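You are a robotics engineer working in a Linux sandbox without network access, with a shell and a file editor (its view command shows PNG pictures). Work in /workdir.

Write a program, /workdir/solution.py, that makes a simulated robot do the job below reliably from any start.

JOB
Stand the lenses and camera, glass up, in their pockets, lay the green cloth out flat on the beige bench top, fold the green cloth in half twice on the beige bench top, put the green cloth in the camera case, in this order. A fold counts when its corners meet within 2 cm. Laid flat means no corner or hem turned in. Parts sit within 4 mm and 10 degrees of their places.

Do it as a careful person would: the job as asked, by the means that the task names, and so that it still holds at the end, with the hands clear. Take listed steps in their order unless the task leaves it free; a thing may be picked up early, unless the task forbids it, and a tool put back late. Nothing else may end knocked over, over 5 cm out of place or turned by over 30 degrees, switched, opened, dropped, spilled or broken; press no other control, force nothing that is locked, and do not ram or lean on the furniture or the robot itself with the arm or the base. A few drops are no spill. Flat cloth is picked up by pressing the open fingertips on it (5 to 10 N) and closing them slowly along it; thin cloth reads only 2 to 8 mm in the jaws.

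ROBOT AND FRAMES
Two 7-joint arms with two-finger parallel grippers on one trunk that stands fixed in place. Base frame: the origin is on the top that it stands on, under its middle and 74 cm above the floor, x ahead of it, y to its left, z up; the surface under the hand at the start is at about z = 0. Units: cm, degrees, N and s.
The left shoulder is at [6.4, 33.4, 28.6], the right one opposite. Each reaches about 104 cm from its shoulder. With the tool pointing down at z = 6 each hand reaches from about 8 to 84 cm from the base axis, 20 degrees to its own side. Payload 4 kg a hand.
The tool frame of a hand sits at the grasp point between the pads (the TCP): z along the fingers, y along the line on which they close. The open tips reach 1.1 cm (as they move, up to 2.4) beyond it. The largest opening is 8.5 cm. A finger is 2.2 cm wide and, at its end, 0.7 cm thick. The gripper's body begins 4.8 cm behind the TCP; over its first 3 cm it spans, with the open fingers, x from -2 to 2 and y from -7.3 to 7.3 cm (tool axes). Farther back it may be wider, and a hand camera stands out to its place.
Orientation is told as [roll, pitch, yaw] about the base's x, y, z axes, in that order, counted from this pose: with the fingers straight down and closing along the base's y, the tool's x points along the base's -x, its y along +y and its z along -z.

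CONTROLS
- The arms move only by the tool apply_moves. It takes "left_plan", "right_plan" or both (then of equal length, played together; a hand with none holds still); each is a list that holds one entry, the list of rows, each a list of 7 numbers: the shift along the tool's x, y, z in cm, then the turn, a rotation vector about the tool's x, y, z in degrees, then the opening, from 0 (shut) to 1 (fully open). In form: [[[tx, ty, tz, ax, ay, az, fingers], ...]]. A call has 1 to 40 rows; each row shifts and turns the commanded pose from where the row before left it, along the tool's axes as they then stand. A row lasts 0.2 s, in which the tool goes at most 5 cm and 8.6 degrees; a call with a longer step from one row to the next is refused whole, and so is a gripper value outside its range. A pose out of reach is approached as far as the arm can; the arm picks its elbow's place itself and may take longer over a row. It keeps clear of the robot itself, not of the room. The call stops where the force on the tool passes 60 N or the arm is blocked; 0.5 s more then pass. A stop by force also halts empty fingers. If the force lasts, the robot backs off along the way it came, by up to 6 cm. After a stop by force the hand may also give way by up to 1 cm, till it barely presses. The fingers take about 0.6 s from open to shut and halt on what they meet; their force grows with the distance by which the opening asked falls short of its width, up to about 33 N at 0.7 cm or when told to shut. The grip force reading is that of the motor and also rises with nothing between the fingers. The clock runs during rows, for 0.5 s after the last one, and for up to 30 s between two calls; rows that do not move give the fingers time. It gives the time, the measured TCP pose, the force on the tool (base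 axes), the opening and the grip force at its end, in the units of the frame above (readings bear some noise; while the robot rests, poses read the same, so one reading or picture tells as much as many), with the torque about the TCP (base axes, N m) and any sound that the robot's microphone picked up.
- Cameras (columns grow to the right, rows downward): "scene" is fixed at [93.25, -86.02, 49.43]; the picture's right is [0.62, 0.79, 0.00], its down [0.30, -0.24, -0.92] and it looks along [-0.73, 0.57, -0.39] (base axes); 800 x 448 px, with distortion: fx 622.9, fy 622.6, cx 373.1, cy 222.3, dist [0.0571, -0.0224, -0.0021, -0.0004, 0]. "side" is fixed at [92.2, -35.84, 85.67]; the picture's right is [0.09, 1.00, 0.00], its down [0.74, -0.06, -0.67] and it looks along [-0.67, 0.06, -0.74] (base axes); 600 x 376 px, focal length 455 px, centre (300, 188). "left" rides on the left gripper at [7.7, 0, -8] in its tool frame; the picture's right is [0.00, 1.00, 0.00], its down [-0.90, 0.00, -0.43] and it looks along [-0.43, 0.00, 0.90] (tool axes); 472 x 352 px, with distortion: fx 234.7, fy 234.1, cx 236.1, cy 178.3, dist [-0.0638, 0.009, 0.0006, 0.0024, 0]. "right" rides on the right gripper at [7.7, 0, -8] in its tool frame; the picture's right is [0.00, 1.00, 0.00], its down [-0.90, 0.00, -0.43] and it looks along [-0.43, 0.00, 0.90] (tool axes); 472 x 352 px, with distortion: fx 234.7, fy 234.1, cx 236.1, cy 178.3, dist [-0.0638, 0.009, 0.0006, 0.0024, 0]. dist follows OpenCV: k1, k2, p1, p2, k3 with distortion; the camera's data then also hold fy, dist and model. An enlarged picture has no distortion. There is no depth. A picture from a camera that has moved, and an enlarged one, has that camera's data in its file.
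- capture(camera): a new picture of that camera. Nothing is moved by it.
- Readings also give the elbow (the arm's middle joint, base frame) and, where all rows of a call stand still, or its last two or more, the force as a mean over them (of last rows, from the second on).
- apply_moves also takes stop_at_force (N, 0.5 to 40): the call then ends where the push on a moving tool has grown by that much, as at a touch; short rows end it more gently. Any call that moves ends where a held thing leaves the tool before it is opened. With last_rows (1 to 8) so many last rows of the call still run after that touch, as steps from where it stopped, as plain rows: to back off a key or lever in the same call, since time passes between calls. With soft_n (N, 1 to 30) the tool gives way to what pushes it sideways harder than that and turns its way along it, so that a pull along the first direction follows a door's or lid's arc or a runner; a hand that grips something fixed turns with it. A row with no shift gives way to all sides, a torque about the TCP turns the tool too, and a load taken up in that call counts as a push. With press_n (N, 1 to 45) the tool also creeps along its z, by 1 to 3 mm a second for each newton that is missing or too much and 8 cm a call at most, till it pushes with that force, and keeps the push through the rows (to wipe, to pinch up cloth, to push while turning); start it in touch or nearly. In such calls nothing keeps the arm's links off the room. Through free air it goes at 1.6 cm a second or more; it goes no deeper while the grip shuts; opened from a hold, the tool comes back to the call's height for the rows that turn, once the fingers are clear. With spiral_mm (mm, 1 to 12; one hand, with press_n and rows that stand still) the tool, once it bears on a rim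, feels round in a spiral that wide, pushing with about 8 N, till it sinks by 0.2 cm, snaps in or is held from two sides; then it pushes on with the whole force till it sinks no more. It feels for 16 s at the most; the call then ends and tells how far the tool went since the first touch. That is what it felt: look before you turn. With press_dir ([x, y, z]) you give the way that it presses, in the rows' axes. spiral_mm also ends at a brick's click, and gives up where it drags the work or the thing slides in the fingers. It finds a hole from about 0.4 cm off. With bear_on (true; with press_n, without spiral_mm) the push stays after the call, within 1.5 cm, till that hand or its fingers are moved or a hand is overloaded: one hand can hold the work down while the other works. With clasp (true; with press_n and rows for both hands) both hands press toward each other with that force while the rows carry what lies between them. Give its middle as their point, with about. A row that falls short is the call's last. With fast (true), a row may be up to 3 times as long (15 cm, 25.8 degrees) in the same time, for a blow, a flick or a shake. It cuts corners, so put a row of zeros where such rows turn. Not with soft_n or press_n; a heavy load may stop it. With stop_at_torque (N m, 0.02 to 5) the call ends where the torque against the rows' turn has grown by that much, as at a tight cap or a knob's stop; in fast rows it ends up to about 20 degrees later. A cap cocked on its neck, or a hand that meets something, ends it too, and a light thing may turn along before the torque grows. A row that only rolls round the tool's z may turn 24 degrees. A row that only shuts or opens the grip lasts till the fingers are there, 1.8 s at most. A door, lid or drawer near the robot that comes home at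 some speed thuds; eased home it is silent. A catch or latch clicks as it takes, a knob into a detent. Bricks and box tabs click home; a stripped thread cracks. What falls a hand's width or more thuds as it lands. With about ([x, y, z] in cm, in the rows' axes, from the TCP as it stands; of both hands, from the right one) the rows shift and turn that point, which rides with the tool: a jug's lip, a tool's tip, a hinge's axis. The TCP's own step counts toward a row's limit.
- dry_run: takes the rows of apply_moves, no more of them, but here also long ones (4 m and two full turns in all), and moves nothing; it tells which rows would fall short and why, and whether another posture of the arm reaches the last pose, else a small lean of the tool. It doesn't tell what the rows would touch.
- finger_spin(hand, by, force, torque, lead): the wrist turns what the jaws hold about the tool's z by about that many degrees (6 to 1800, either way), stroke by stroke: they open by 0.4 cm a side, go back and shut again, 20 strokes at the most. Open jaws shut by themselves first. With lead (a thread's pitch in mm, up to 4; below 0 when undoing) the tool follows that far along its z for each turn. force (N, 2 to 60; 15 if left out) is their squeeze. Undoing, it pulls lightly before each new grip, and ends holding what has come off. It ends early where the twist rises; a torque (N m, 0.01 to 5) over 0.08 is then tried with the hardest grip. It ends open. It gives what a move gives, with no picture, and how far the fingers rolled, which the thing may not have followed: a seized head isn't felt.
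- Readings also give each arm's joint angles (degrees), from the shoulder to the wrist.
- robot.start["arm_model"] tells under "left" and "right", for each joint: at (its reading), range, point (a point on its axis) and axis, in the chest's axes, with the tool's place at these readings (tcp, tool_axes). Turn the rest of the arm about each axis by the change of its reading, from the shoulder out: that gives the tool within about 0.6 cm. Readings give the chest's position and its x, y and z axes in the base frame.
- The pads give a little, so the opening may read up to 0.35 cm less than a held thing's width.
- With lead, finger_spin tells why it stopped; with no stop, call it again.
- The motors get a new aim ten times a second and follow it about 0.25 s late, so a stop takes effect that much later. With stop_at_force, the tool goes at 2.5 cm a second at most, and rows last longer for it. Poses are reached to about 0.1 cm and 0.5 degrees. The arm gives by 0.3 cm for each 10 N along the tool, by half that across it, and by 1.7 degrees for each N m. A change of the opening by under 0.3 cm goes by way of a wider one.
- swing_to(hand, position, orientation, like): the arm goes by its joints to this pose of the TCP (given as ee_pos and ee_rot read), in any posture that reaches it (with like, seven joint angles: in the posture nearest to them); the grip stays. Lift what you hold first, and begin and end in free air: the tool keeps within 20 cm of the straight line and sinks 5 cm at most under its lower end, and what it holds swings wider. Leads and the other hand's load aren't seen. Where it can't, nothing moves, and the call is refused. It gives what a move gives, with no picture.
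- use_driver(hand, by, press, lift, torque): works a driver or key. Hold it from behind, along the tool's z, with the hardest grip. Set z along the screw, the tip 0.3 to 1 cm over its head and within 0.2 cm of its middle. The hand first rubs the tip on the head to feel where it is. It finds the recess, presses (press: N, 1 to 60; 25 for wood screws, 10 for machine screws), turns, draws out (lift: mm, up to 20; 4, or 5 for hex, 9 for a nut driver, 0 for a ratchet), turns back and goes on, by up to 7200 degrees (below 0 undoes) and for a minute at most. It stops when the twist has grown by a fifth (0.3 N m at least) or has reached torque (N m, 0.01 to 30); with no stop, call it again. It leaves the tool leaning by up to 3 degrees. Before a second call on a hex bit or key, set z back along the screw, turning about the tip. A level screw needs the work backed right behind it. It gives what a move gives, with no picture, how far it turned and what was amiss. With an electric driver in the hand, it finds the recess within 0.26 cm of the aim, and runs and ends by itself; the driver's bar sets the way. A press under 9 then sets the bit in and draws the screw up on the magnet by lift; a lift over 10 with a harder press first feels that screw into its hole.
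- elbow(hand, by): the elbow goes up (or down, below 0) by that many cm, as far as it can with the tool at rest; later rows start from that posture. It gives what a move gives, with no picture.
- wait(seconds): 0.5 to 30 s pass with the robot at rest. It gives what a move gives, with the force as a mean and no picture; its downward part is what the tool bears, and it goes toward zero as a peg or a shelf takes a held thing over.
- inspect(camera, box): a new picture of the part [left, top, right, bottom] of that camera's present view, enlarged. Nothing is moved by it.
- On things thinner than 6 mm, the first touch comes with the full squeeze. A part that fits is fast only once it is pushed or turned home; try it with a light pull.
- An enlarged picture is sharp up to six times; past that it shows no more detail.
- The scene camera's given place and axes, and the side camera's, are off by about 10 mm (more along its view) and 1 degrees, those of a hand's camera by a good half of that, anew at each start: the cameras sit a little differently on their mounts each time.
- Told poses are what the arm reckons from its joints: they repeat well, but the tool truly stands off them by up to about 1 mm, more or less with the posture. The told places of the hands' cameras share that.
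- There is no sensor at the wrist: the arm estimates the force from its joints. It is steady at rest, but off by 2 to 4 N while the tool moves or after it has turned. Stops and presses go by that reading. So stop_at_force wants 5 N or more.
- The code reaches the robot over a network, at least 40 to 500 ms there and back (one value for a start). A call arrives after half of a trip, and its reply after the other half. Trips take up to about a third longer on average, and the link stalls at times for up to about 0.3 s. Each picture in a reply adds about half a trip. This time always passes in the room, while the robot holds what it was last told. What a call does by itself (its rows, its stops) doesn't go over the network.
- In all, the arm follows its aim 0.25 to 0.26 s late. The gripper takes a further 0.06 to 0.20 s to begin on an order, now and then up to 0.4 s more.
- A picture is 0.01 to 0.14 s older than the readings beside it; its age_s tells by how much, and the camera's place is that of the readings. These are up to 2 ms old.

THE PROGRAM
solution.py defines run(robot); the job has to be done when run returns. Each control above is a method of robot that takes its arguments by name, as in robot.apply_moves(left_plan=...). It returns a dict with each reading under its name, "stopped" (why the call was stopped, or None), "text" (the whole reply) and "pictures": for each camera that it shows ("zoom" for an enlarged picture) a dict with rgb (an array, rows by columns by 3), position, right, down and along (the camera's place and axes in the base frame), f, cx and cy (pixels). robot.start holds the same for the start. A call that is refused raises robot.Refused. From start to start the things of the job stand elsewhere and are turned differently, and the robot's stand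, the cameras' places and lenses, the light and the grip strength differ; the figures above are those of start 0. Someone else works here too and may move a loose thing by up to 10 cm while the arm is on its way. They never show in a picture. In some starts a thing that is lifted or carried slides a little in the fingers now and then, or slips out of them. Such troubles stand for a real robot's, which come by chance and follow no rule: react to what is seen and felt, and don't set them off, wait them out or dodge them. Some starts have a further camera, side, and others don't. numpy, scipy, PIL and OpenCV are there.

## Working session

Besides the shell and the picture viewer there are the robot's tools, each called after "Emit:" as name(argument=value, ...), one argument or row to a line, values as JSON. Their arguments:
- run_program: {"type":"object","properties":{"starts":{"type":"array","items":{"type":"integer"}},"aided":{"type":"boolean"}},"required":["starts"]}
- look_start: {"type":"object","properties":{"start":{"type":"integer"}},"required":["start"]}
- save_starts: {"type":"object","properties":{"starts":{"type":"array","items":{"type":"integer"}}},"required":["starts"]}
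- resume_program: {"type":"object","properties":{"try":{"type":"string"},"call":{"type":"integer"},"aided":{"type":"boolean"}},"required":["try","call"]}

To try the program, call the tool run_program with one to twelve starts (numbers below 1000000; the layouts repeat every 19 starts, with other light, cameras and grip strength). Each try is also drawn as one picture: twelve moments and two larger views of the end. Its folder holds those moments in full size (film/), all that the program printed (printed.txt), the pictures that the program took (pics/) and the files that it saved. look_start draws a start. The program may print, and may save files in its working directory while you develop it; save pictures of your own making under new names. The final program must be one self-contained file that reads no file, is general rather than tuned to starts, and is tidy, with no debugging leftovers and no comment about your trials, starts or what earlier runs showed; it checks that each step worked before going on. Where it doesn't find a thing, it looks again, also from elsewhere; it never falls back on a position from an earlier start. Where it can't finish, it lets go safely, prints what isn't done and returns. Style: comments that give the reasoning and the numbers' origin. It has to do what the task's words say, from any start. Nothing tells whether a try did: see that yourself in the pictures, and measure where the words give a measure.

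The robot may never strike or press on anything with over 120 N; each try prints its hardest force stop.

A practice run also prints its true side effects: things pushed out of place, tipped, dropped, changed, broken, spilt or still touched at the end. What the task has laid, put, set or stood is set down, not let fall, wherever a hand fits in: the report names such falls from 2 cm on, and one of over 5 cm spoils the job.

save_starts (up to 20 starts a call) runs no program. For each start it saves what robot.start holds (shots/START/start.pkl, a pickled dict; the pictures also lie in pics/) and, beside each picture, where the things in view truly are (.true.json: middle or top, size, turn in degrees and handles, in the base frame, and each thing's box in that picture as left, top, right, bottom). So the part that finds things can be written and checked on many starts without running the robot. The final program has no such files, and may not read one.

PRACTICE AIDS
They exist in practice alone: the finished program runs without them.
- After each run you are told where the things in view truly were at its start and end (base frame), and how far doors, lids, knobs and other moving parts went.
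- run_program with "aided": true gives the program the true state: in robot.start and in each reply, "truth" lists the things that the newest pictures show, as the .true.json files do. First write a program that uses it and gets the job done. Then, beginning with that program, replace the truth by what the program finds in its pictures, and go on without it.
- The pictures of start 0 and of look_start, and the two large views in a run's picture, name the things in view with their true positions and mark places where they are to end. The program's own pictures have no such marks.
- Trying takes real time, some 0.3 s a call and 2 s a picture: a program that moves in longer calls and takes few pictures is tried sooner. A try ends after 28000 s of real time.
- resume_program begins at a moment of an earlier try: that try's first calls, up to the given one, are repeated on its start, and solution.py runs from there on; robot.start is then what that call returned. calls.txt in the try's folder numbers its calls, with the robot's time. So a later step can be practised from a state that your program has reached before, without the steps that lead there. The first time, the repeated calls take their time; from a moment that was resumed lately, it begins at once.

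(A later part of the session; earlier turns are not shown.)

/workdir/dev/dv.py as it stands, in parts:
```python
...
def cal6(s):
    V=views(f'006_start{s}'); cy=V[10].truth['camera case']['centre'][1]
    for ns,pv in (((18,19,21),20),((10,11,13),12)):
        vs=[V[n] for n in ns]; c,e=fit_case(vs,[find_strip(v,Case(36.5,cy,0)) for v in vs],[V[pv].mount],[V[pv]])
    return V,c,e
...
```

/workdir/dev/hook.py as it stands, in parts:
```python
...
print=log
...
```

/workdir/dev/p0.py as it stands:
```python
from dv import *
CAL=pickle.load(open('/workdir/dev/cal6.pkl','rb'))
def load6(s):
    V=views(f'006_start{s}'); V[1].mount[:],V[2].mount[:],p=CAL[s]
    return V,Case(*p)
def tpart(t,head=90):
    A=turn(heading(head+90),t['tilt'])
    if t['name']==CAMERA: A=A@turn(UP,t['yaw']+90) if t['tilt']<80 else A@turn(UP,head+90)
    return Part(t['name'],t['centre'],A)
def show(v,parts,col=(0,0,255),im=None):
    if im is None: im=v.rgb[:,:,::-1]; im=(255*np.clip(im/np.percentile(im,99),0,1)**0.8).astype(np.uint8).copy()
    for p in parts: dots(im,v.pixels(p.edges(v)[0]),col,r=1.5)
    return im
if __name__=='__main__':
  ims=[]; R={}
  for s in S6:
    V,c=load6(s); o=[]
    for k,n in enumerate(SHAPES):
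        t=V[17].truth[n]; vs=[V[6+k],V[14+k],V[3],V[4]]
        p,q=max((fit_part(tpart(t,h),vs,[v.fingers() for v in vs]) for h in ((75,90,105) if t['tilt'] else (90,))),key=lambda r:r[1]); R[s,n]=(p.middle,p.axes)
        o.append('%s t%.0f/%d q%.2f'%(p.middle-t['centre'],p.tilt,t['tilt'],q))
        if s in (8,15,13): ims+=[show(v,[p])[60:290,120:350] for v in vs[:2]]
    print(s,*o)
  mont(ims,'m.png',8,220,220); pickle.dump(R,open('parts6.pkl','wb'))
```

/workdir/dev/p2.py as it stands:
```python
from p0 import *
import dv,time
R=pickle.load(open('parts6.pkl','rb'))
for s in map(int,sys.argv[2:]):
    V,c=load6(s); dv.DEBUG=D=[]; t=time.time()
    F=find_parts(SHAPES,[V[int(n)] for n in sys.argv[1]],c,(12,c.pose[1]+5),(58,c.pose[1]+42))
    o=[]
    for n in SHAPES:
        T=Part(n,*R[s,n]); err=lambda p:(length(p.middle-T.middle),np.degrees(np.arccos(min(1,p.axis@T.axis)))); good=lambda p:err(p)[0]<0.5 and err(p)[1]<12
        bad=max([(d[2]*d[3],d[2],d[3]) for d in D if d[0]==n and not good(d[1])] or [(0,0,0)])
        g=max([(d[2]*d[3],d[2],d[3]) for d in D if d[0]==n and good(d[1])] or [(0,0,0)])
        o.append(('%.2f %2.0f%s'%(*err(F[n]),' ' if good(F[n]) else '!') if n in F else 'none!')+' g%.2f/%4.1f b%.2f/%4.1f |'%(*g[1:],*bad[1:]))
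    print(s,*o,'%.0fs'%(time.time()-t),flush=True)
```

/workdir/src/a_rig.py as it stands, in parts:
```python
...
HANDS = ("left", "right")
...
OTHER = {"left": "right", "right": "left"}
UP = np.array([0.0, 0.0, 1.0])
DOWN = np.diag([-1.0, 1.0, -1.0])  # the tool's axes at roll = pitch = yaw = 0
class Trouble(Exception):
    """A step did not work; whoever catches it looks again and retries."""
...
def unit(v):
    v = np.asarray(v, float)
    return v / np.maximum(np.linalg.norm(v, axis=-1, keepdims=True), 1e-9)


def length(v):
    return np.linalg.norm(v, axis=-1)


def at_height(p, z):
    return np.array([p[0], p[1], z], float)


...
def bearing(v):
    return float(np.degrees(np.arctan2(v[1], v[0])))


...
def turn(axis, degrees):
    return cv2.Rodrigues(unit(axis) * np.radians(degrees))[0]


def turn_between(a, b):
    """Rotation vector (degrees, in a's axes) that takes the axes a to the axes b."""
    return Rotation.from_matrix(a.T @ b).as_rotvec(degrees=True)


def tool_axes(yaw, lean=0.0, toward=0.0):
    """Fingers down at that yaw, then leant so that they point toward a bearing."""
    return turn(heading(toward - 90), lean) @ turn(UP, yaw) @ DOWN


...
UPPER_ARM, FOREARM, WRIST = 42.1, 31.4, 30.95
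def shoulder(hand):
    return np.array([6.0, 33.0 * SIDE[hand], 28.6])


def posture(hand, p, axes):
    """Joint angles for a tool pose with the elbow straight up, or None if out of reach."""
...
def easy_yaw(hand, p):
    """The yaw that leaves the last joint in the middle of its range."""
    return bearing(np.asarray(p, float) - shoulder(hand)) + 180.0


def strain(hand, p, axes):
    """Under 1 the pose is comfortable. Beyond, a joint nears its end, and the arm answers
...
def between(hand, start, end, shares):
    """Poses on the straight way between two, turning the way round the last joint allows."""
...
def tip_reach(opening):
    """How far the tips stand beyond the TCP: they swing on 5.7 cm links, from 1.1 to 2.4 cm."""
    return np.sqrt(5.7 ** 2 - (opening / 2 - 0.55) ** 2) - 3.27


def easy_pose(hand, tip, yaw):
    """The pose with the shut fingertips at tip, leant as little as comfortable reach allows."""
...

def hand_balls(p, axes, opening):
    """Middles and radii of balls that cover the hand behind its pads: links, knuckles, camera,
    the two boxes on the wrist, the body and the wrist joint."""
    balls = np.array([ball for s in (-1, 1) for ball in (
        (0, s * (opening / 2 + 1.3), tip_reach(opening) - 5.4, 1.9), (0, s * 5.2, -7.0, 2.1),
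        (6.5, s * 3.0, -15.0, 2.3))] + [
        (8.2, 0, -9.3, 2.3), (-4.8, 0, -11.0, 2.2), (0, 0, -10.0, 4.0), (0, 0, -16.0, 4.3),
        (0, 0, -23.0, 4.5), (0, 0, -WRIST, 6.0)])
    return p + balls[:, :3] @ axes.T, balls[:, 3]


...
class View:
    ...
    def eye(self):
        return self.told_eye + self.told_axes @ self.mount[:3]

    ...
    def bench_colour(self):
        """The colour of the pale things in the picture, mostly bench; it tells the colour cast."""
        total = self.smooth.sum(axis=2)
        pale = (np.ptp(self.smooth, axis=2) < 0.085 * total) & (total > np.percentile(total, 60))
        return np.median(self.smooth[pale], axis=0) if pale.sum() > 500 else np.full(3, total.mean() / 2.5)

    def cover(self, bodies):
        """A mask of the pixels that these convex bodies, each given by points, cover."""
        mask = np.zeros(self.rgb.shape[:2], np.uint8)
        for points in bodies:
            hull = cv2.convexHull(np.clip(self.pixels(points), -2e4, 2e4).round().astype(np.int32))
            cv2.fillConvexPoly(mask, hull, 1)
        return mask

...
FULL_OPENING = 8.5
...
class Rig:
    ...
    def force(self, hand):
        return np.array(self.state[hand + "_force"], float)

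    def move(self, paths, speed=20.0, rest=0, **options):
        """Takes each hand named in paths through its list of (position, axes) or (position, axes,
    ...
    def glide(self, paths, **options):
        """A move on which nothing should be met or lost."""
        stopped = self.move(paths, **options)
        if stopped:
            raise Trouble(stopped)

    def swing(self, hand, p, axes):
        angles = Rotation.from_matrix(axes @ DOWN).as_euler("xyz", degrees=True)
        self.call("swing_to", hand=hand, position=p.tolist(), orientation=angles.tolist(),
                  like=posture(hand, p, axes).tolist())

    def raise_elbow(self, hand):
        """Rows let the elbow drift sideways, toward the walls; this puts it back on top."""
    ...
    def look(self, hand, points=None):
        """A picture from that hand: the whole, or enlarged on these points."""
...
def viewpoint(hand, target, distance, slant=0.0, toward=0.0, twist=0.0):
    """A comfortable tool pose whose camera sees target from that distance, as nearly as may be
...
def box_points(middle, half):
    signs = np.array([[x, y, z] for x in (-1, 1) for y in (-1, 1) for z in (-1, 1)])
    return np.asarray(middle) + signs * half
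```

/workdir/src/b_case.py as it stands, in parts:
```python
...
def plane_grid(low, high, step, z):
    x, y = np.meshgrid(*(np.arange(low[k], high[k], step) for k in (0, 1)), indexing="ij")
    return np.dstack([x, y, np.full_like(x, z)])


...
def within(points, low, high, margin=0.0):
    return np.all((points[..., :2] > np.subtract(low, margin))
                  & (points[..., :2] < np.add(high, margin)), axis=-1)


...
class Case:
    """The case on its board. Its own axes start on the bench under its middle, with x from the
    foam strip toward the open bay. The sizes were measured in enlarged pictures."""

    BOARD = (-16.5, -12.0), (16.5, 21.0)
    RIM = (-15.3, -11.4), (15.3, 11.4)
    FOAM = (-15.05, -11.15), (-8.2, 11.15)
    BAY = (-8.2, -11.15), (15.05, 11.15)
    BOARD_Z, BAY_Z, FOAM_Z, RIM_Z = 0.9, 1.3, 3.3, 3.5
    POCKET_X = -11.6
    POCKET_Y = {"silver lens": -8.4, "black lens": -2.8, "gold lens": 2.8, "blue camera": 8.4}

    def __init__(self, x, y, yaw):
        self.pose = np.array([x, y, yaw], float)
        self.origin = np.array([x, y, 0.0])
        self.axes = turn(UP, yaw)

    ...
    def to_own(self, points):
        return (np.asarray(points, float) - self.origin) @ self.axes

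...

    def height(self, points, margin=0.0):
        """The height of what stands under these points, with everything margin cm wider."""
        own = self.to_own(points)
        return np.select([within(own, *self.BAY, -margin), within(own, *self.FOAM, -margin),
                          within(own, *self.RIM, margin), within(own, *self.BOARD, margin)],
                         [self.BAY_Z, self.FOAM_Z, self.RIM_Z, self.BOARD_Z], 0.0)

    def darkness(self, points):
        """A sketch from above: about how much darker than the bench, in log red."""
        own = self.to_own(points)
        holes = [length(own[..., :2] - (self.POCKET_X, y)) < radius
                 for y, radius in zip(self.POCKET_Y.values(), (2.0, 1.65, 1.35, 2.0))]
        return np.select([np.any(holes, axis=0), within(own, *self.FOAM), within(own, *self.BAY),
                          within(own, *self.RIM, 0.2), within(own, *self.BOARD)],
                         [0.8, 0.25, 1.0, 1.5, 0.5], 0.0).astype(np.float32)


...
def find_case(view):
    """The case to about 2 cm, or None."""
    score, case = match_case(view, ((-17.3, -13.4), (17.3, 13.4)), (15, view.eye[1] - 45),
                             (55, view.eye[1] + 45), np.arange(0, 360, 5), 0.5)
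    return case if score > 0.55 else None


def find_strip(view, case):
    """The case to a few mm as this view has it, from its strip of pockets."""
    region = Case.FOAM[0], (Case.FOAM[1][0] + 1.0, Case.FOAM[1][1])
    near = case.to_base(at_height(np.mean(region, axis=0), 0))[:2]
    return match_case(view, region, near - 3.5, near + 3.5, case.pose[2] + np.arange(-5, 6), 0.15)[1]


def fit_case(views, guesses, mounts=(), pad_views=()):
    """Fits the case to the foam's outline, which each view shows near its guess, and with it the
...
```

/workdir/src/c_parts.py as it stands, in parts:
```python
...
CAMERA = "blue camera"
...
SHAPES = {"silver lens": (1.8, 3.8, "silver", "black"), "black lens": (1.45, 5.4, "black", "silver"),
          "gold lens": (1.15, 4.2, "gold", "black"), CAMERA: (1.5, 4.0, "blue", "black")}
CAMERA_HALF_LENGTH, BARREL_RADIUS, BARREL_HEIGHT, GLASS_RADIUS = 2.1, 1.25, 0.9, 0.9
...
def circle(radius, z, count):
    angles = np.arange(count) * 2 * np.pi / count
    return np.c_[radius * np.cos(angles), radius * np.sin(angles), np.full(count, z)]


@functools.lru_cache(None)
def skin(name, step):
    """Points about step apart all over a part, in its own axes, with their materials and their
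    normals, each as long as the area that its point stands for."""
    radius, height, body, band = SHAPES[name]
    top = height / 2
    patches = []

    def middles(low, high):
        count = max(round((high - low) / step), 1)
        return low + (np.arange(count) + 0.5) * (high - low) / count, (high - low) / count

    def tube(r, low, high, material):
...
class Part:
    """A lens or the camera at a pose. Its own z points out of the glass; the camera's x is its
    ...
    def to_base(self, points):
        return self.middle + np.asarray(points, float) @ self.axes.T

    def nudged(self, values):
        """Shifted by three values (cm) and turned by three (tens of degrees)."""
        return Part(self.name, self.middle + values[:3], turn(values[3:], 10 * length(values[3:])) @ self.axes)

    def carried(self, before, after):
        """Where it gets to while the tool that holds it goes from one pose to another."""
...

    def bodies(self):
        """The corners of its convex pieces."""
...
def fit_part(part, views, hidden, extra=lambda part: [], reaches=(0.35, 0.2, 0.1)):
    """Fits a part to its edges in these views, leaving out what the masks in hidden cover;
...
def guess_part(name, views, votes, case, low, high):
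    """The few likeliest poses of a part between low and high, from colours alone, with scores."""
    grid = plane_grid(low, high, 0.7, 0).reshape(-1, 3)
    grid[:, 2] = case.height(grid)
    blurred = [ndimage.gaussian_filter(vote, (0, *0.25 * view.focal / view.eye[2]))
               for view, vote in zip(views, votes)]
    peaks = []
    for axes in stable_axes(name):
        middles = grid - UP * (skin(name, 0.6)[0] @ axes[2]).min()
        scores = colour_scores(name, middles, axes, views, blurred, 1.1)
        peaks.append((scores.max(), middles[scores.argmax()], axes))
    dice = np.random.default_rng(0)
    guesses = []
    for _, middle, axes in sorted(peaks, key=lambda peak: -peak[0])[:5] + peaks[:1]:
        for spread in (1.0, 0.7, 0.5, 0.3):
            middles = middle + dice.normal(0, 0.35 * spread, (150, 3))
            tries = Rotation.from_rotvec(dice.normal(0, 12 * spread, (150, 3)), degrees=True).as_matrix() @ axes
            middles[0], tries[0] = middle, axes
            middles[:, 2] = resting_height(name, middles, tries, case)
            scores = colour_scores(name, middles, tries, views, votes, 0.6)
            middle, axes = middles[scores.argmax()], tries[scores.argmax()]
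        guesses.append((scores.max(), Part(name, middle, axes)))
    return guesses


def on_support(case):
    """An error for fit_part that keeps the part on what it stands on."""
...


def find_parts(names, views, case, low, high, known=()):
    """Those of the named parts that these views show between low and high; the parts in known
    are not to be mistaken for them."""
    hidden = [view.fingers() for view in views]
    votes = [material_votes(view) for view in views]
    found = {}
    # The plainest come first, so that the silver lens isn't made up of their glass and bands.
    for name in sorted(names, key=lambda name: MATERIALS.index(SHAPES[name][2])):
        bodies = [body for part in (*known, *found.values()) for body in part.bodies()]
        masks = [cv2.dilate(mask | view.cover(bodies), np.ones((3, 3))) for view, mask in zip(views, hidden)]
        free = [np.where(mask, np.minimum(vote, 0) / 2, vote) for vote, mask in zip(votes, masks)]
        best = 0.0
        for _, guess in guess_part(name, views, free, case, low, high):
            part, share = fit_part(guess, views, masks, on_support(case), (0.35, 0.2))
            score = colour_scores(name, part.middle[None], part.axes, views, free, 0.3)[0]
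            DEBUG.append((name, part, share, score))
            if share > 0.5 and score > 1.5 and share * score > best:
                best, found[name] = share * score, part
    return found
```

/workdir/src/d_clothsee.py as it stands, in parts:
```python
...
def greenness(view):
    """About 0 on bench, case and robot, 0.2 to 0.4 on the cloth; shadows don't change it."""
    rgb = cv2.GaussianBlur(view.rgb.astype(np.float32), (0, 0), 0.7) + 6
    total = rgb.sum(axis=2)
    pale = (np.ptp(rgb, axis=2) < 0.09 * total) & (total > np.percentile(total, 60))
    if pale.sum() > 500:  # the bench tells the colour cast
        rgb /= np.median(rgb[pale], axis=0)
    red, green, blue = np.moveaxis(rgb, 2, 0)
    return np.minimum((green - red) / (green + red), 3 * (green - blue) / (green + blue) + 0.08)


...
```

```bash
cd /workdir
python3 - <<'E'
s=open('src/a_rig.py').read()
s=s.replace('''        stopped = self.move(paths, **options)
        if stopped:
            raise Trouble(stopped)
''','''        stopped = self.move(paths, **options)
        if stopped:
            raise Trouble(stopped)
        for hand, path in paths.items():  # the robot holds an arm back from the other without a word
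            p, axes = self.pose(hand)
            if length(p - path[-1][0]) > 1.0 or length(turn_between(axes, path[-1][1])) > 5:
                raise Trouble(f"the {hand} hand fell short of its aim")
''')
s=s.replace('''def hand_balls(p, axes, opening):''','''@functools.lru_cache(None)
def hand_skin(opening):
    """Points on the pads, the fingers' backs and the balls of hand_balls, in the tool's axes."""
    middles, radii = hand_balls(np.zeros(3), np.eye(3), opening)
    spokes = unit(np.array(list(np.ndindex(3, 3, 3))) - 1)
    fingers = [(x * wide, s * (opening / 2 + out), tip_reach(opening) - back - more)
               for wide, out, back in ((1.1, 0, 0), (1.1, 0.75, 0), (0.8, 1.5, 0.8))
               for x in (-1, 0, 1) for s in (-1, 1) for more in (0, 1.5, 3)]
    return np.vstack([fingers, *(middles[:, None] + radii[:, None, None] * spokes)])


def hand_balls(p, axes, opening):''')
open('src/a_rig.py','w').write(s)

s=open('src/b_case.py').read()
s=s.replace('''    def height(self, points, margin=0.0):
        """The height of what stands under these points, with everything margin cm wider."""
        own = self.to_own(points)
        return np.select([within(own, *self.BAY, -margin), within(own, *self.FOAM, -margin),
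                          within(own, *self.RIM, margin), within(own, *self.BOARD, margin)],
                         [self.BAY_Z, self.FOAM_Z, self.RIM_Z, self.BOARD_Z], 0.0)
''','''    def in_pockets(self, own, margin):
        silver, black, gold, camera = (own[..., :2] - (self.POCKET_X, y) for y in self.POCKET_Y.values())
        return ((length(silver) < 1.85 + margin) | (length(black) < 1.5 + margin)
                | (length(gold) < 1.2 + margin) | within(camera, (-2.15, -1.55), (2.15, 1.55), margin))

    def height(self, points, margin=0.0):
        """The height of what stands under these points, with everything margin cm wider."""
        own = self.to_own(points)
        return np.select([within(own, *self.BAY, -margin) | self.in_pockets(own, -margin),
                          within(own, *self.FOAM, -margin), within(own, *self.RIM, margin),
                          within(own, *self.BOARD, margin)],
                         [self.FLOOR_Z, self.FOAM_Z, self.RIM_Z, self.BOARD_Z], 0.0)
''').replace('BOARD_Z, BAY_Z, FOAM_Z','BOARD_Z, FLOOR_Z, FOAM_Z')
a=s.index('        holes = [length'); b=s.index('        return np.select([np.any(holes')
s=s[:a]+s[b:].replace('np.any(holes, axis=0)','self.in_pockets(own, 0.15)')
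open('src/b_case.py','w').write(s)

s=open('src/c_parts.py').read()
s=s.replace('''            DEBUG.append((name, part, share, score))
''','').replace('share > 0.5 and score > 1.5','share > 0.6 and score > (0.6 if name == "silver lens" else 3.0)')
s=s.replace('''for _, guess in guess_part(name''','''for guess in guess_part(name''').replace('guesses.append((scores.max(), Part(name, middle, axes)))','guesses.append(Part(name, middle, axes))').replace(', from colours alone, with scores."""',', from colours alone."""')
open('src/c_parts.py','w').write(s)

s=open('src/d_clothsee.py').read()
a=s.index('    rgb = cv2.GaussianBlur'); b=s.index('    return np.minimum((green')
s=s[:a]+'''    red, green, blue = np.moveaxis((view.smooth - 6) / (view.bench_colour() - 6), 2, 0)
'''+s[b:]
open('src/d_clothsee.py','w').write(s)
E
cat > src/e_scene.py <<'E'


# ---------------------------------------------------------------- what stands where

class Relief:
    """The heights of everything on the bench, on a raster."""

    LOW, HIGH, STEP, TALL = np.array([-15.0, -100.0]), np.array([95.0, 100.0]), 0.2, 80.0

    def __init__(self, case, parts):
        grid = plane_grid(self.LOW, self.HIGH, self.STEP, 0)
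        self.heights = case.height(grid).astype(np.float32)
        for part in sorted(parts, key=lambda part: np.vstack(part.bodies())[:, 2].max()):
            corners = np.vstack(part.bodies())
            cv2.fillConvexPoly(self.heights, cv2.convexHull(self.cells(corners)[:, ::-1].copy()),
                               corners[:, 2].max())
        for column in (np.zeros(3), *map(shoulder, HANDS)):
            self.heights[length((grid - column)[..., :2]) < 8] = self.TALL
        self.heights[grid[..., 1] > case.origin[1] + 60] = self.TALL  # the wall on the left
        self.widened = {}

    def cells(self, points):
        cells = np.round((points[..., :2] - self.LOW) / self.STEP).astype(np.int32)
        return np.clip(cells, 0, np.array(self.heights.shape, np.int32) - 1)

    def room(self, points, margin):
        """How far the lowest of these points is above whatever stands within margin of it."""
        if margin not in self.widened:
            size = 2 * round(margin / self.STEP) + 1
            self.widened[margin] = cv2.dilate(self.heights,
                                              cv2.getStructuringElement(cv2.MORPH_ELLIPSE, (size, size)))
        return (points[:, 2] - self.widened[margin][tuple(self.cells(points).T)]).min()


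def posed(points, pose):
    return pose[0] + points @ pose[1].T


def raised(pose, by):
    return pose[0] + by * UP, pose[1]


def low_way(hand, start, end, points, relief, spare):
    """Poses from start to above end, just so high that these points, which ride with the tool,
    pass spare cm over and beside everything. The way bends round the arm's own column."""
    poses = between(hand, start, end, np.linspace(0, 1, 41))
    spokes = np.array([at_height(p - WRIST * axes[:, 2] - shoulder(hand), 0) for p, axes in poses])
    lack = np.maximum(min(length(spokes[0]), length(spokes[-1]), 32) - length(spokes), 0)
    poses = [(p + push, axes) for (p, axes), push in zip(poses, lack[:, None] * unit(spokes))]
    lacking = [pose[0][2] + spare - room for pose in poses
               if (room := relief.room(posed(points, pose), spare)) < spare]
    level = min(max(lacking, default=0), 25)  # what is taller can't be passed over
    return [(at_height(p, max(p[2], level)), axes) for p, axes in poses[::8]]


class Scene:
    """What is known of the bench, and the ways across it."""

    def __init__(self, rig):
        self.rig = rig
        self.case = None
        self.parts = {}

    def relief(self, without=None):
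        return Relief(self.case, [part for name, part in self.parts.items() if name != without])

    def travel(self, hand, pose, opening=FULL_OPENING):
        """Takes the empty hand to a pose, or as far above it as clears everything by 1.6 cm."""
        rig = self.rig
        if length(rig.pose(hand)[0] - pose[0]) + length(turn_between(rig.pose(hand)[1], pose[1])) < 1:
            return
        points = np.vstack([hand_skin(opening), hand_skin(round(rig.width(hand), 1))])
        up, *way = low_way(hand, rig.pose(hand), pose, points, self.relief(), 1.6)
        rig.glide({hand: [up] + [(*step, opening) for step in way]}, rest=1)
        rig.raise_elbow(hand)

    def park(self, hand):
        """Takes a hand to its own side, out of the other's way and sight."""
        y = self.case.origin[1]
        p = np.array([33, max(y + 50, 40) if hand == "left" else min(y - 45, -35), 36.0])
        self.travel(hand, (p, tool_axes(easy_yaw(hand, p))))

    def look_at(self, hand, target, distance, slant=0.0, toward=0.0, twist=0.0, points=None):
        self.travel(hand, viewpoint(hand, target, distance, slant, toward, twist))
        return self.rig.look(hand, points)

    def get_bearings(self):
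        """Unwinds the wrists, finds the case, and calibrates each hand's camera on its foam."""
        rig = self.rig
        rig.swing("right", np.array([40, -45, 40.0]), tool_axes(180))
        rig.swing("left", np.array([43, 12, 40.0]), tool_axes(180))
        self.search_case("left")
        for hand in ("right", "left"):
            self.park(OTHER[hand])
            for _ in range(3):
                if self.calibrate(hand):
                    break
                self.search_case(hand)
            else:
                raise Trouble(f"the {hand} camera's pictures of the case don't agree")

    def search_case(self, hand):
        first = 12 if self.case is None else self.case.origin[1]
        for y in (first, first - 15, first + 15):
            self.rig.glide({hand: [easy_pose(hand, np.array([43, y, 37.6]), 180)]}, rest=1)
            case = find_case(self.rig.look(hand))
            if case:
                self.case = case
                return
        raise Trouble("the case isn't to be seen")

    def calibrate(self, hand):
        rig, strip = self.rig, self.case.strip()
        outward = bearing(strip.mean(axis=0) - shoulder(hand))
        views, pad_views = [], []
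        for way in ((25, 22, outward + 90, -70), (34, 0, 0, 0), (25, 22, outward - 90, 70)):
            self.travel(hand, viewpoint(hand, strip.mean(axis=0), *way), 4.0)
            views.append(rig.look(hand, strip))
            pad_views.append(rig.look(hand, posed(box_points([0, 0, 0.5], [1.2, 3.8, 2.0]), rig.pose(hand))))
        rig.mount[hand][:] = 0
        case, share = fit_case(views, [find_strip(view, self.case) for view in views],
                               [rig.mount[hand]], pad_views)
        print("calibrated", hand, case.pose, share, rig.mount[hand])
        if share < 0.6:
            rig.mount[hand][:] = 0
            return False
        self.case = case
        return True

    def follow_case(self, case):
        """Takes a new measure of the case; what sits in its pockets has gone along."""
        for name, part in self.parts.items():
            if self.seated(name):
                self.parts[name] = part.carried((self.case.origin, self.case.axes), (case.origin, case.axes))
        self.case = case

    def seated(self, name):
        """Whether the part was last seen in its pocket, inside the job's 4 mm and 10 degrees."""
        part = self.parts.get(name)
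        if part is None:
            return False
        off = part.middle - at_height(self.case.pocket(name), Case.FLOOR_Z + part.height / 2)
        return length(off) < 0.35 and part.tilt < 8

    def check_pockets(self, hand):
        """Measures the case anew from above, and the parts believed to be in it; forgets those
        that aren't there."""
        rig = self.rig
        for _ in range(3):
            view = self.look_at(hand, self.case.strip().mean(axis=0), 27, 15, 180, points=self.case.strip())
            case, share = max((fit_case([view], [guess]) for guess in (self.case, find_strip(view, self.case))),
                              key=lambda fit: fit[1])
            print("case", case.pose, share)
            if share > 0.5:
                break
            self.search_case(hand)
        else:
            raise Trouble("the pockets aren't to be seen")
        self.follow_case(case)
        for name in filter(self.seated, SHAPES):
            part = self.parts.pop(name)
            view = rig.look(hand, box_points(part.middle + UP, 3.0))
            part, share = fit_part(part, [view], [self.hiding(view, part)], on_support(case))
            print("pocket", name, part.middle - case.pocket(name), part.tilt, share)
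            if share > 0.5:
                self.parts[name] = part

    def hiding(self, view, part):
        """A mask of where the fingers, nearer parts or a pocket's walls hide this part."""
        distance = length(part.middle - view.eye)
        mask = view.fingers() | view.cover(
            body for other in self.parts.values() for body in other.bodies()
            if other.name != part.name and length(other.middle - view.eye) < distance)
        if within(self.case.to_own(part.middle), *Case.FOAM):
            points = part.to_base(1.15 * skin(part.name, 0.3)[0])
            if points[:, 2].min() < Case.FOAM_Z - 1:
                mask |= 1 - view.cover([points[points[:, 2] > Case.FOAM_Z + 0.3]])
        return mask
E
cat > src/f_stow.py <<'E'


# ---------------------------------------------------------------- standing the parts in their pockets

Grip = collections.namedtuple("Grip", "pose width spin slant")
Shift = collections.namedtuple("Shift", "cost hand part grip opening goal goal_pose")


def follow(pose, old, new):
    """The tool pose that stands to the part new as pose stands to old."""
    if old.name == CAMERA:
        turned = new.axes @ old.axes.T
    else:  # a lens is the same all round
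        turned = turn(np.cross(old.axis, new.axis), np.degrees(np.arccos(min(old.axis @ new.axis, 1))))
    return new.middle + turned @ (pose[0] - old.middle), turned @ pose[1]


def grips(part):
    """The ways to hold a part across its axis: spun about it, and slanted from it."""
    axes = part.axes @ DOWN if part.tilt > 135 else part.axes  # glass down: from its other end
    if part.name == CAMERA:
        spins = np.arange(0, 360, 90)
    else:
        spins = bearing(axes.T @ UP) + np.arange(0, 360, 15)  # the first closes level
    for spin in spins:
        width = 2 * (CAMERA_HALF_LENGTH if part.name == CAMERA and spin % 180 else part.radius)
        for slant in (0, 12, -12, 24, -24, 38, -38, 50, -50, 56, -56, 62, -62):
            own = turn(UP, spin) @ turn([0, 1, 0], slant) @ DOWN
            cos, sin = abs(own[2, 2]), abs(own[2, 0])
            # The axis crosses the pads at depth under the glass; the tips reach on beyond it.
            if abs(slant) < 30:  # the pads' corners stay 0.35 cm off the foam once it is seated
                beyond = 0.8
                depth = min(Case.FLOOR_Z + part.height - Case.FOAM_Z - 0.35, 2.6) - beyond * cos - 1.1 * sin
            else:  # and 0.3 cm off the bench while it lies
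                beyond = np.clip((part.radius - 0.3 - 1.1 * cos) / sin, 0.3, 1.0)
                depth = part.height / 2 - 0.2
            p = (part.height / 2 - depth) * UP + (beyond - tip_reach(width)) * own[:, 2]
            yield Grip((part.middle + axes @ p, axes @ own), width, spin, slant)


def pose_cost(hand, pose, opening, relief):
    """Small for an easy pose with room all round the hand, 100 or more for an impossible one."""
    load = strain(hand, *pose)
    if load > 1.05:
        return 100.0
    points = posed(hand_skin(opening), pose)
    if relief.room(points, 0.2) < 0.15:
        return 100.0
    return (2 * load + 60 * max(load - 0.92, 0) + 4 * (relief.room(points, 0.6) < 0.15)
            + 1.5 * (relief.room(points, 1.2) < 0.15))


class Stowing:
    """Stands the lenses and the camera in their pockets."""

    def __init__(self, scene):
        self.scene, self.rig = scene, scene.rig

    def run(self):
        scene, hand = self.scene, "left"
        focus = None
        for _ in range(24):
            try:
                if all(map(scene.seated, SHAPES)):
                    scene.check_pockets(hand)
                    if all(map(scene.seated, SHAPES)):
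                        return
                if len(scene.parts) < len(SHAPES):
                    self.search(focus)
                shifts = [self.plan(part) for name, part in scene.parts.items() if not scene.seated(name)]
                shifts = [shift for shift in shifts if shift]
                if not shifts:
                    return
                # Far pockets first, so that nothing is carried over a filled one.
                shift = min(shifts, key=lambda shift: shift.cost + 3 * list(SHAPES).index(shift.part.name))
                hand = shift.hand
                self.carry_out(shift)
            except Trouble as trouble:
                print(f"Looking again: {trouble}")
                focus = at_height(self.rig.pose(hand)[0], 2)
                let_go(self.rig)
                scene.check_pockets(hand)
                scene.parts = {name: part for name, part in scene.parts.items() if scene.seated(name)}

    def search(self, focus):
        """Looks for the missing parts: round focus if given, beside the case, then farther off."""
        scene = self.scene
        spots = [scene.case.to_base([x, y, 2]) for x, y in ((4, 22), (2, 0), (0, 42), (2, -25), (-14, 15))]
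        for spot in spots if focus is None else [focus, *spots]:
            hand = "left" if spot[1] > -20 else "right"
            scene.park(OTHER[hand])
            views = [scene.look_at(hand, spot, 33, 24, toward, twist)
                     for toward, twist in ((-80, 50), (180, 0), (80, -50))]
            missing = [name for name in SHAPES if name not in scene.parts]
            scene.parts.update(find_parts(missing, views, scene.case, (max(spot[0] - 26, 8), spot[1] - 20),
                                          (58, spot[1] + 20), scene.parts.values()))
            print("found", {name: (part.middle, round(part.tilt)) for name, part in scene.parts.items()})
            if len(scene.parts) == len(SHAPES):
                return

    def plan(self, part):
        """The best way to take a part to its pocket; failing that, to turn it a quarter nearer to
        glass up on a free spot; or None."""
        case, relief = self.scene.case, self.scene.relief(without=part.name)
        picks = []
        for hand, grip in itertools.product(HANDS, grips(part)):
            cost, opening = min((pose_cost(hand, grip.pose, grip.width + spare, relief) + fine, grip.width + spare)
                                for spare, fine in ((2.2, 0), (1.2, 1)))
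            if cost < 100:
                picks.append((cost + abs(grip.slant) / 10, hand, grip, opening))

        def shifts(picks, spots, yaws):
            for (cost, hand, grip, opening), (fine, spot) in itertools.product(picks, spots):
                slant = grip.slant - 90 * np.sign(grip.slant) * (part.tilt > 135)
                for yaw in yaws(grip):
                    axes = turn(UP, yaw) @ turn([0, 1, 0], slant) @ DOWN
                    held = part.carried(grip.pose, (np.zeros(3), axes))
                    middle = spot - UP * (skin(part.name, 0.6)[0] @ held.axes[2]).min()
                    pose = middle - held.middle, axes
                    yield Shift(cost + fine + pose_cost(hand, pose, grip.width + 1.2, relief), hand, part,
                                grip, opening, Part(part.name, middle, held.axes), pose)

        def square(grip):
            return case.pose[2] + grip.spin + np.arange(0, 360, 180 if part.name == CAMERA else 20)

        picks.sort(key=lambda pick: pick[0])
        steep = [pick for pick in picks if abs(pick[2].slant) < 30 and part.tilt < 135]
        best = min(shifts(steep, [(0, at_height(case.pocket(part.name), Case.FLOOR_Z))], square),
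                   key=lambda shift: shift.cost, default=None)
        if best is None or best.cost >= 100:
            slanted = [pick for pick in picks if abs(pick[2].slant) > 30 or part.tilt < 135]
            best = min(shifts(slanted[:12], self.free_spots(part, relief), lambda grip: range(0, 360, 15)),
                       key=lambda shift: shift.cost, default=None)
        return best if best and best.cost < 100 else None

    def free_spots(self, part, relief):
        """Level spots near a part, with room for the hand round them, and a fine for each."""
        case = self.scene.case
        spots = []
        for spot in plane_grid((33, part.middle[1] - 21), (50, part.middle[1] + 22), 3.0, 0).reshape(-1, 3):
            ground = case.height(spot + circle(2.9, 0, 12))
            spot[2] = ground.max()
            if np.ptp(ground) == 0 and relief.room(spot[None], 4.6) > -1.0:
                spots.append((10 + length(spot - part.middle) / 8, spot))
        return spots

    def carry_out(self, shift):
        scene, rig, hand, name = self.scene, self.rig, shift.hand, shift.part.name
        print("shift", name, hand, shift.cost, shift.grip.slant, shift.opening, shift.goal.middle)
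        scene.park(OTHER[hand])
        held = self.pick_up(shift)
        del scene.parts[name]
        # Carried low, it falls little and stays near if it slips.
        p, axes = before = rig.pose(hand)
        points = np.vstack([hand_skin(shift.grip.width), (np.vstack(held.bodies()) - p) @ axes])
        rig.glide({hand: low_way(hand, before, shift.goal_pose, points, scene.relief(), 1.2)}, speed=12, rest=1)
        rig.raise_elbow(hand)
        self.set_down(hand, held.carried(before, rig.pose(hand)), shift.goal)

    def pick_up(self, shift):
        """Takes a last look from just above the part and grips it. Gives its pose."""
        scene, rig, hand, part = self.scene, self.rig, shift.hand, shift.part
        scene.travel(hand, raised(shift.grip.pose, 3.0), shift.opening)
        view = rig.look(hand, box_points(part.middle, 3.2))
        hidden = [scene.hiding(view, part)]
        seen, share = max((fit_part(part.nudged(np.r_[off, 0, 0, 0]), [view], hidden, on_support(scene.case))
                           for off in (np.zeros(3), *circle(0.35, 0, 6))), key=lambda fit: fit[1])
        print("close", seen.middle, seen.middle - part.middle, seen.tilt, share)
        if share < 0.5:
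            raise Trouble(f"the {part.name} isn't where it was")
        pose = follow(shift.grip.pose, part, seen)
        rig.glide({hand: [(at_height(pose[0], rig.pose(hand)[0][2] - 0.5), pose[1]), pose]},
                  speed=2.5, stop_at_force=9)
        rig.move({hand: [(*pose, shift.grip.width - 1.2)]}, speed=4, rest=2)
        if not -0.6 < rig.width(hand) - shift.grip.width < 0.25:
            raise Trouble(f"the fingers didn't close on the {part.name}")
        return seen.carried(pose, rig.pose(hand))

    def measure_held(self, hand, held):
        """Where the part really is in the fingers. It can slide and swivel between the pads, mostly
        downward, but stays midway between them and square to them."""
        view = self.rig.look(hand, box_points(held.middle, 3.2))
        across = view.tool[1][:, 1]
        level = np.cross(across, UP)

        def pads(part):
            off = part.middle - held.middle
            return [3 * off @ across, 2 * off @ level, 0.5 * off[2], 6 * part.axis @ across]

        starts = [np.r_[side * level - down * UP, swivel * across] for down in (0, 0.4, 0.8, 1.3)
                  for side, swivel in ((0, 0), (0, -1.2), (0, 1.2), (0.4, 0), (-0.4, 0))]
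        seen, share = max((fit_part(held.nudged(start), [view], [view.fingers()], pads) for start in starts),
                          key=lambda fit: fit[1])
        print("held", seen.middle, seen.middle - held.middle, seen.tilt, share)
        if share < 0.45:
            raise Trouble(f"the {held.name} has turned in the fingers")
        return seen

    def set_down(self, hand, held, goal):
        scene, rig = self.scene, self.rig
        pocket = within(scene.case.to_own(goal.middle), *Case.FOAM)
        if pocket:  # measured from the same posture as the part, so that the arm's errors cancel
            case, share = fit_case([rig.look(hand, scene.case.strip())], [scene.case])
            print("case near", case.pose, share)
            if share < 0.3:
                raise Trouble("the case isn't where it was")
            goal = goal.carried((scene.case.origin, scene.case.axes), (case.origin, case.axes))
            scene.follow_case(case)
        pose = follow(rig.pose(hand), self.measure_held(hand, held), goal)
        mouth = (Case.FOAM_Z - Case.FLOOR_Z) * pocket + 0.5
        rig.glide({hand: [(at_height(pose[0], max(rig.pose(hand)[0][2], pose[0][2] + mouth)), pose[1]),
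                          raised(pose, mouth)]}, speed=6, rest=1)
        rig.move({hand: [raised(pose, -0.1)]}, speed=2, stop_at_force=9)
        if pocket and rig.width(hand) > 1.8 and rig.pose(hand)[0][2] > pose[0][2] + 0.5:
            rig.move({hand: [rig.pose(hand)]}, press_n=12, spiral_mm=4, press_dir=(-pose[1][2]).tolist())
        short = rig.pose(hand)[0][2] - pose[0][2]
        print("short", short)
        if short > 1.2:
            raise Trouble(f"the {goal.name} doesn't go down")
        rig.move({hand: [(*rig.pose(hand), rig.width(hand) + 1.3)]}, speed=4, rest=1)
        rig.glide({hand: [raised(rig.pose(hand), 4.5)]}, speed=8)
        scene.parts[goal.name] = goal


def let_go(rig):
    """Lowers whatever a hand holds till it rests, opens the hand and lifts it clear."""
    for hand in HANDS:
        p, axes = rig.pose(hand)
        if rig.width(hand) > rig.opening[hand] + 0.5:
            rig.move({hand: [(at_height(p, 2.0), axes)]}, speed=2.5, stop_at_force=7)
        if rig.opening[hand] < FULL_OPENING:
            rig.move({hand: [(*rig.pose(hand), min(rig.width(hand) + 1.5, FULL_OPENING))]}, speed=4, rest=1)
            rig.move({hand: [raised(rig.pose(hand), 8)]}, speed=10)
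E
sed -i '1s/.*/import collections\nimport functools\nimport itertools/' src/a_rig.py; head -8 src/a_rig.py
cd dev; cat > p3.py <<'E'
from p0 import *
import json,time,dv
def truth(s):
    T={}
    for f in glob.glob(f'/workdir/shots/{s}/pics/*.true.json'):
        d=json.load(open(f))
        for t in (d if isinstance(d,list) else d.get('things',d)):
            if 'centre' in t: T[t['name']]=t
    return T
if __name__=='__main__':
 for s in map(int,sys.argv[1:]):
    T=truth(s); sc=Scene(None); sc.case=Case(*T['camera case']['centre'][:2],0); sc.parts={n:tpart(T[n],0 if (s==9 and n==CAMERA) else 90) for n in SHAPES}; st=Stowing(sc); o=[]; t=time.time()
    for k in range(8):
        sh=[x for x in [st.plan(p) for n,p in sc.parts.items() if not sc.seated(n)] if x]
        if not sh: break
        x=min(sh,key=lambda x:x.cost+3*list(SHAPES).index(x.part.name)); rel=sc.relief(x.part.name); p,a=x.grip.pose
        w=low_way(x.hand,x.grip.pose,x.goal_pose,np.vstack([hand_skin(x.grip.width),(np.vstack(x.part.bodies())-p)@a]),rel,1.2)
        sc.parts[x.part.name]=x.goal; o.append('%s %s c%.0f b%d s%.2f%s|'%(x.part.name[:3],x.hand[0],x.cost,x.grip.slant,max(strain(x.hand,*q) for q in w),'' if sc.seated(x.part.name) else '%s z%s'%(x.goal.middle[:2]-[0,sc.case.pose[1]],x.goal_pose[1][:,2])))
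    print(s,*o,all(map(sc.seated,SHAPES)),'%.0fs'%(time.time()-t),flush=True)
E
export OMP_NUM_THREADS=1; python3 p3.py 0 1 2 3 4 5 6 7 8 & python3 p3.py 9 10 11 12 13 14 15 16 17 18; wait
```

```text
import collections
import functools
import itertools

import cv2
import numpy as np
from scipy import ndimage
from scipy.spatial.transform import Rotation
9 sil l c4 b-12 s0.82| gol l c5 b-24 s0.77| blu l c7 b-24 s0.98| False 4s
0 sil l c2 b0 s0.73| bla r c4 b-12 s0.72| gol l c2 b0 s0.68| blu l c2 b0 s0.64| True 5s
10 sil l c3 b0 s0.73| bla l c3 b0 s0.71| gol l c2 b0 s0.68| blu r c3 b0 s0.66| True 4s
1 sil l c2 b0 s0.73| bla l c3 b0 s0.71| gol l c3 b0 s0.68| blu r c2 b0 s0.64| True 4s
11 sil l c3 b0 s0.73| bla l c3 b0 s0.81| gol l c2 b0 s0.68| blu r c3 b0 s0.72| True 5s
2 sil l c3 b0 s0.73| bla l c3 b0 s0.71| gol l c2 b0 s0.68| blu r c3 b0 s0.65| True 5s
12 sil l c3 b-12 s0.74| bla r c4 b12 s0.88| gol l c5 b-24 s0.83| blu l c6 b-24 s0.83| True 3s
3 sil l c3 b-12 s0.73| bla l c4 b-12 s0.83| gol r c4 b12 s0.74| blu l c6 b-24 s0.83| True 3s
13 sil l c3 b0 s0.73| bla l c2 b0 s0.71| gol l c2 b0 s0.68| blu r c3 b0 s0.71| True 5s
4 sil l c2 b0 s0.73| bla l c3 b0 s0.71| blu r c3 b0 s0.80| gol r c22 b62 s0.91[48.  42.3] z[-0.44  0.76 -0.47]| gol l c3 b0 s0.68| True 6s
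14 sil l c4 b-12 s0.80| bla l c4 b-12 s0.84| gol l c5 b-24 s0.82| blu r c6 b24 s0.87| True 3s
5 sil l c2 b0 s0.73| bla l c3 b0 s0.74| gol l c2 b0 s0.68| blu r c3 b0 s0.70| True 5s
15 gol r c3 b0 s0.79| blu l c2 b0 s0.64| False 4s
16 sil l c2 b0 s0.73| bla l c2 b0 s0.71| gol l c3 b0 s0.68| blu l c2 b0 s0.64| True 5s
6 sil l c3 b0 s0.73| blu l c2 b0 s0.64| gol r c23 b62 s0.92[48.  41.7] z[-0.44  0.76 -0.47]| gol l c3 b0 s0.68| False 6s
17 sil l c3 b0 s0.73| bla l c3 b0 s0.71| gol l c2 b0 s0.68| blu r c2 b0 s0.64| True 5s
7 sil l c3 b-12 s0.75| bla r c5 b-24 s0.88| gol l c5 b-24 s0.81| blu l c7 b-24 s0.83| True 3s
18 sil l c4 b-12 s0.79| gol r c4 b12 s0.79| blu l c7 b-24 s0.84| False 4s
8 sil l c4 b-12 s0.80| bla r c4 b12 s0.88| gol r c4 b12 s0.74| False 4s
```

```bash
cd /workdir/dev && python3 - <<'E'
from p3 import *
for s,n in ((15,'black lens'),(9,'black lens')):
    T=truth(s); sc=Scene(None); sc.case=Case(*T['camera case']['centre'][:2],0); sc.parts={n:tpart(T[n]) for n in SHAPES}; rel=sc.relief(n)
    for g in grips(sc.parts[n]):
        if abs(g.pose[1][2,1])<0.01 and g.pose[1][2,2]<-0.5:
            P=posed(hand_skin(g.width+1.2),g.pose); print(s,g.slant,g.pose[1][:,2],*[(round(strain(h,*g.pose),2),np.round(q) if (q:=posture(h,*g.pose)) is not None else 0) for h in HANDS],round(rel.room(P,0.2),2))
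import pickle; m=pickle.load(open('../shots/0/start.pkl','rb'))['arm_model']['left']; print([j['range'] for j in m['joints']] if 'joints' in m else m)
E
```

```text
15 38 [-0.   -0.79 -0.62] (np.float64(0.62), array([-12.,  56.,   0., 109., -68.,  56., -18.])) (9.0, 0) -0.45
15 50 [-0.   -0.64 -0.77] (np.float64(0.58), array([ -5.,  49.,   0., 111., -64.,  45., -28.])) (9.0, 0) 0.35
15 56 [-0.   -0.56 -0.83] (np.float64(0.55), array([ -1.,  46.,   0., 112., -60.,  40., -35.])) (9.0, 0) 0.36
15 62 [-0.   -0.47 -0.88] (np.float64(0.54), array([  3.,  44.,   0., 112., -54.,  36., -45.])) (9.0, 0) 0.36
15 -38 [ 0.   -0.79 -0.62] (np.float64(1.33), array([-12.,  56.,   0., 109., -68.,  56., 162.])) (9.0, 0) 0.33
15 -50 [ 0.   -0.64 -0.77] (np.float64(1.25), array([ -5.,  49.,   0., 111., -64.,  45., 152.])) (9.0, 0) 0.35
15 -56 [ 0.   -0.56 -0.83] (np.float64(1.19), array([ -1.,  46.,   0., 112., -60.,  40., 145.])) (9.0, 0) 0.36
15 -62 [ 0.   -0.47 -0.88] (np.float64(1.11), array([  3.,  44.,   0., 112., -54.,  36., 135.])) (9.0, 0) 0.36
9 38 [-0.   -0.79 -0.62] (np.float64(0.55), array([-52.,  58.,   0.,  99., -31.,  71., -14.])) (9.0, 0) -1.82
9 50 [-0.   -0.64 -0.77] (np.float64(0.51), array([-48.,  50.,   0., 108., -30.,  58., -17.])) (9.0, 0) -1.5
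9 56 [-0.   -0.56 -0.83] (np.float64(0.55), array([-46.,  46.,   0., 112., -30.,  52., -19.])) (9.0, 0) -1.37
9 62 [-0.   -0.47 -0.88] (np.float64(0.62), array([-43.,  43.,   0., 116., -29.,  45., -22.])) (9.0, 0) -1.26
9 -38 [ 0.   -0.79 -0.62] (np.float64(1.36), array([-52.,  58.,   0.,  99., -31.,  71., 166.])) (9.0, 0) -1.82
9 -50 [ 0.   -0.64 -0.77] (np.float64(1.34), array([-48.,  50.,   0., 108., -30.,  58., 163.])) (9.0, 0) -1.5
9 -56 [ 0.   -0.56 -0.83] (np.float64(1.32), array([-46.,  46.,   0., 112., -30.,  52., 161.])) (9.0, 0) -1.37
9 -62 [ 0.   -0.47 -0.88] (np.float64(1.29), array([-43.,  43.,   0., 116., -29.,  45., 158.])) (9.0, 0) -1.26
{'at': [46.44, 29.6, 12.97, 57.08, -6.36, 93.88, 144.47], 'range': [[-175.0, 175.0], [-126.0, 126.0], [-175.0, 175.0], [2.0, 145.0], [-175.0, 175.0], [-117.0, 117.0], [-175.0, 175.0]], 'point': [[6.0, 33.0, -12.83], [6.39, 33.37, 0.0], [14.01, 26.28, 18.3], [20.81, 18.23, 36.52], [37.36, 5.62, 37.87], [45.95, -0.54, 38.6], [45.96, -0.55, 21.85]], 'axis': [[0.0, 0.0, -1.0], [0.7246, 0.6891, 0.0], [0.3404, -0.358, 0.8695], [0.5716, 0.813, 0.1109], [0.8117, -0.58, 0.0684], [0.5814, 0.8136, 0.0004], [0.0008, -0.0001, -1.0]], 'slides': [False, False, False, False, False, False, False], 'tcp': [45.97, -0.55, 7.65], 'tool_axes': [[-1.0, 0.0003, -0.0008], [0.0003, 1.0, -0.0001], [0.0008, -0.0001, -1.0]]}
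```

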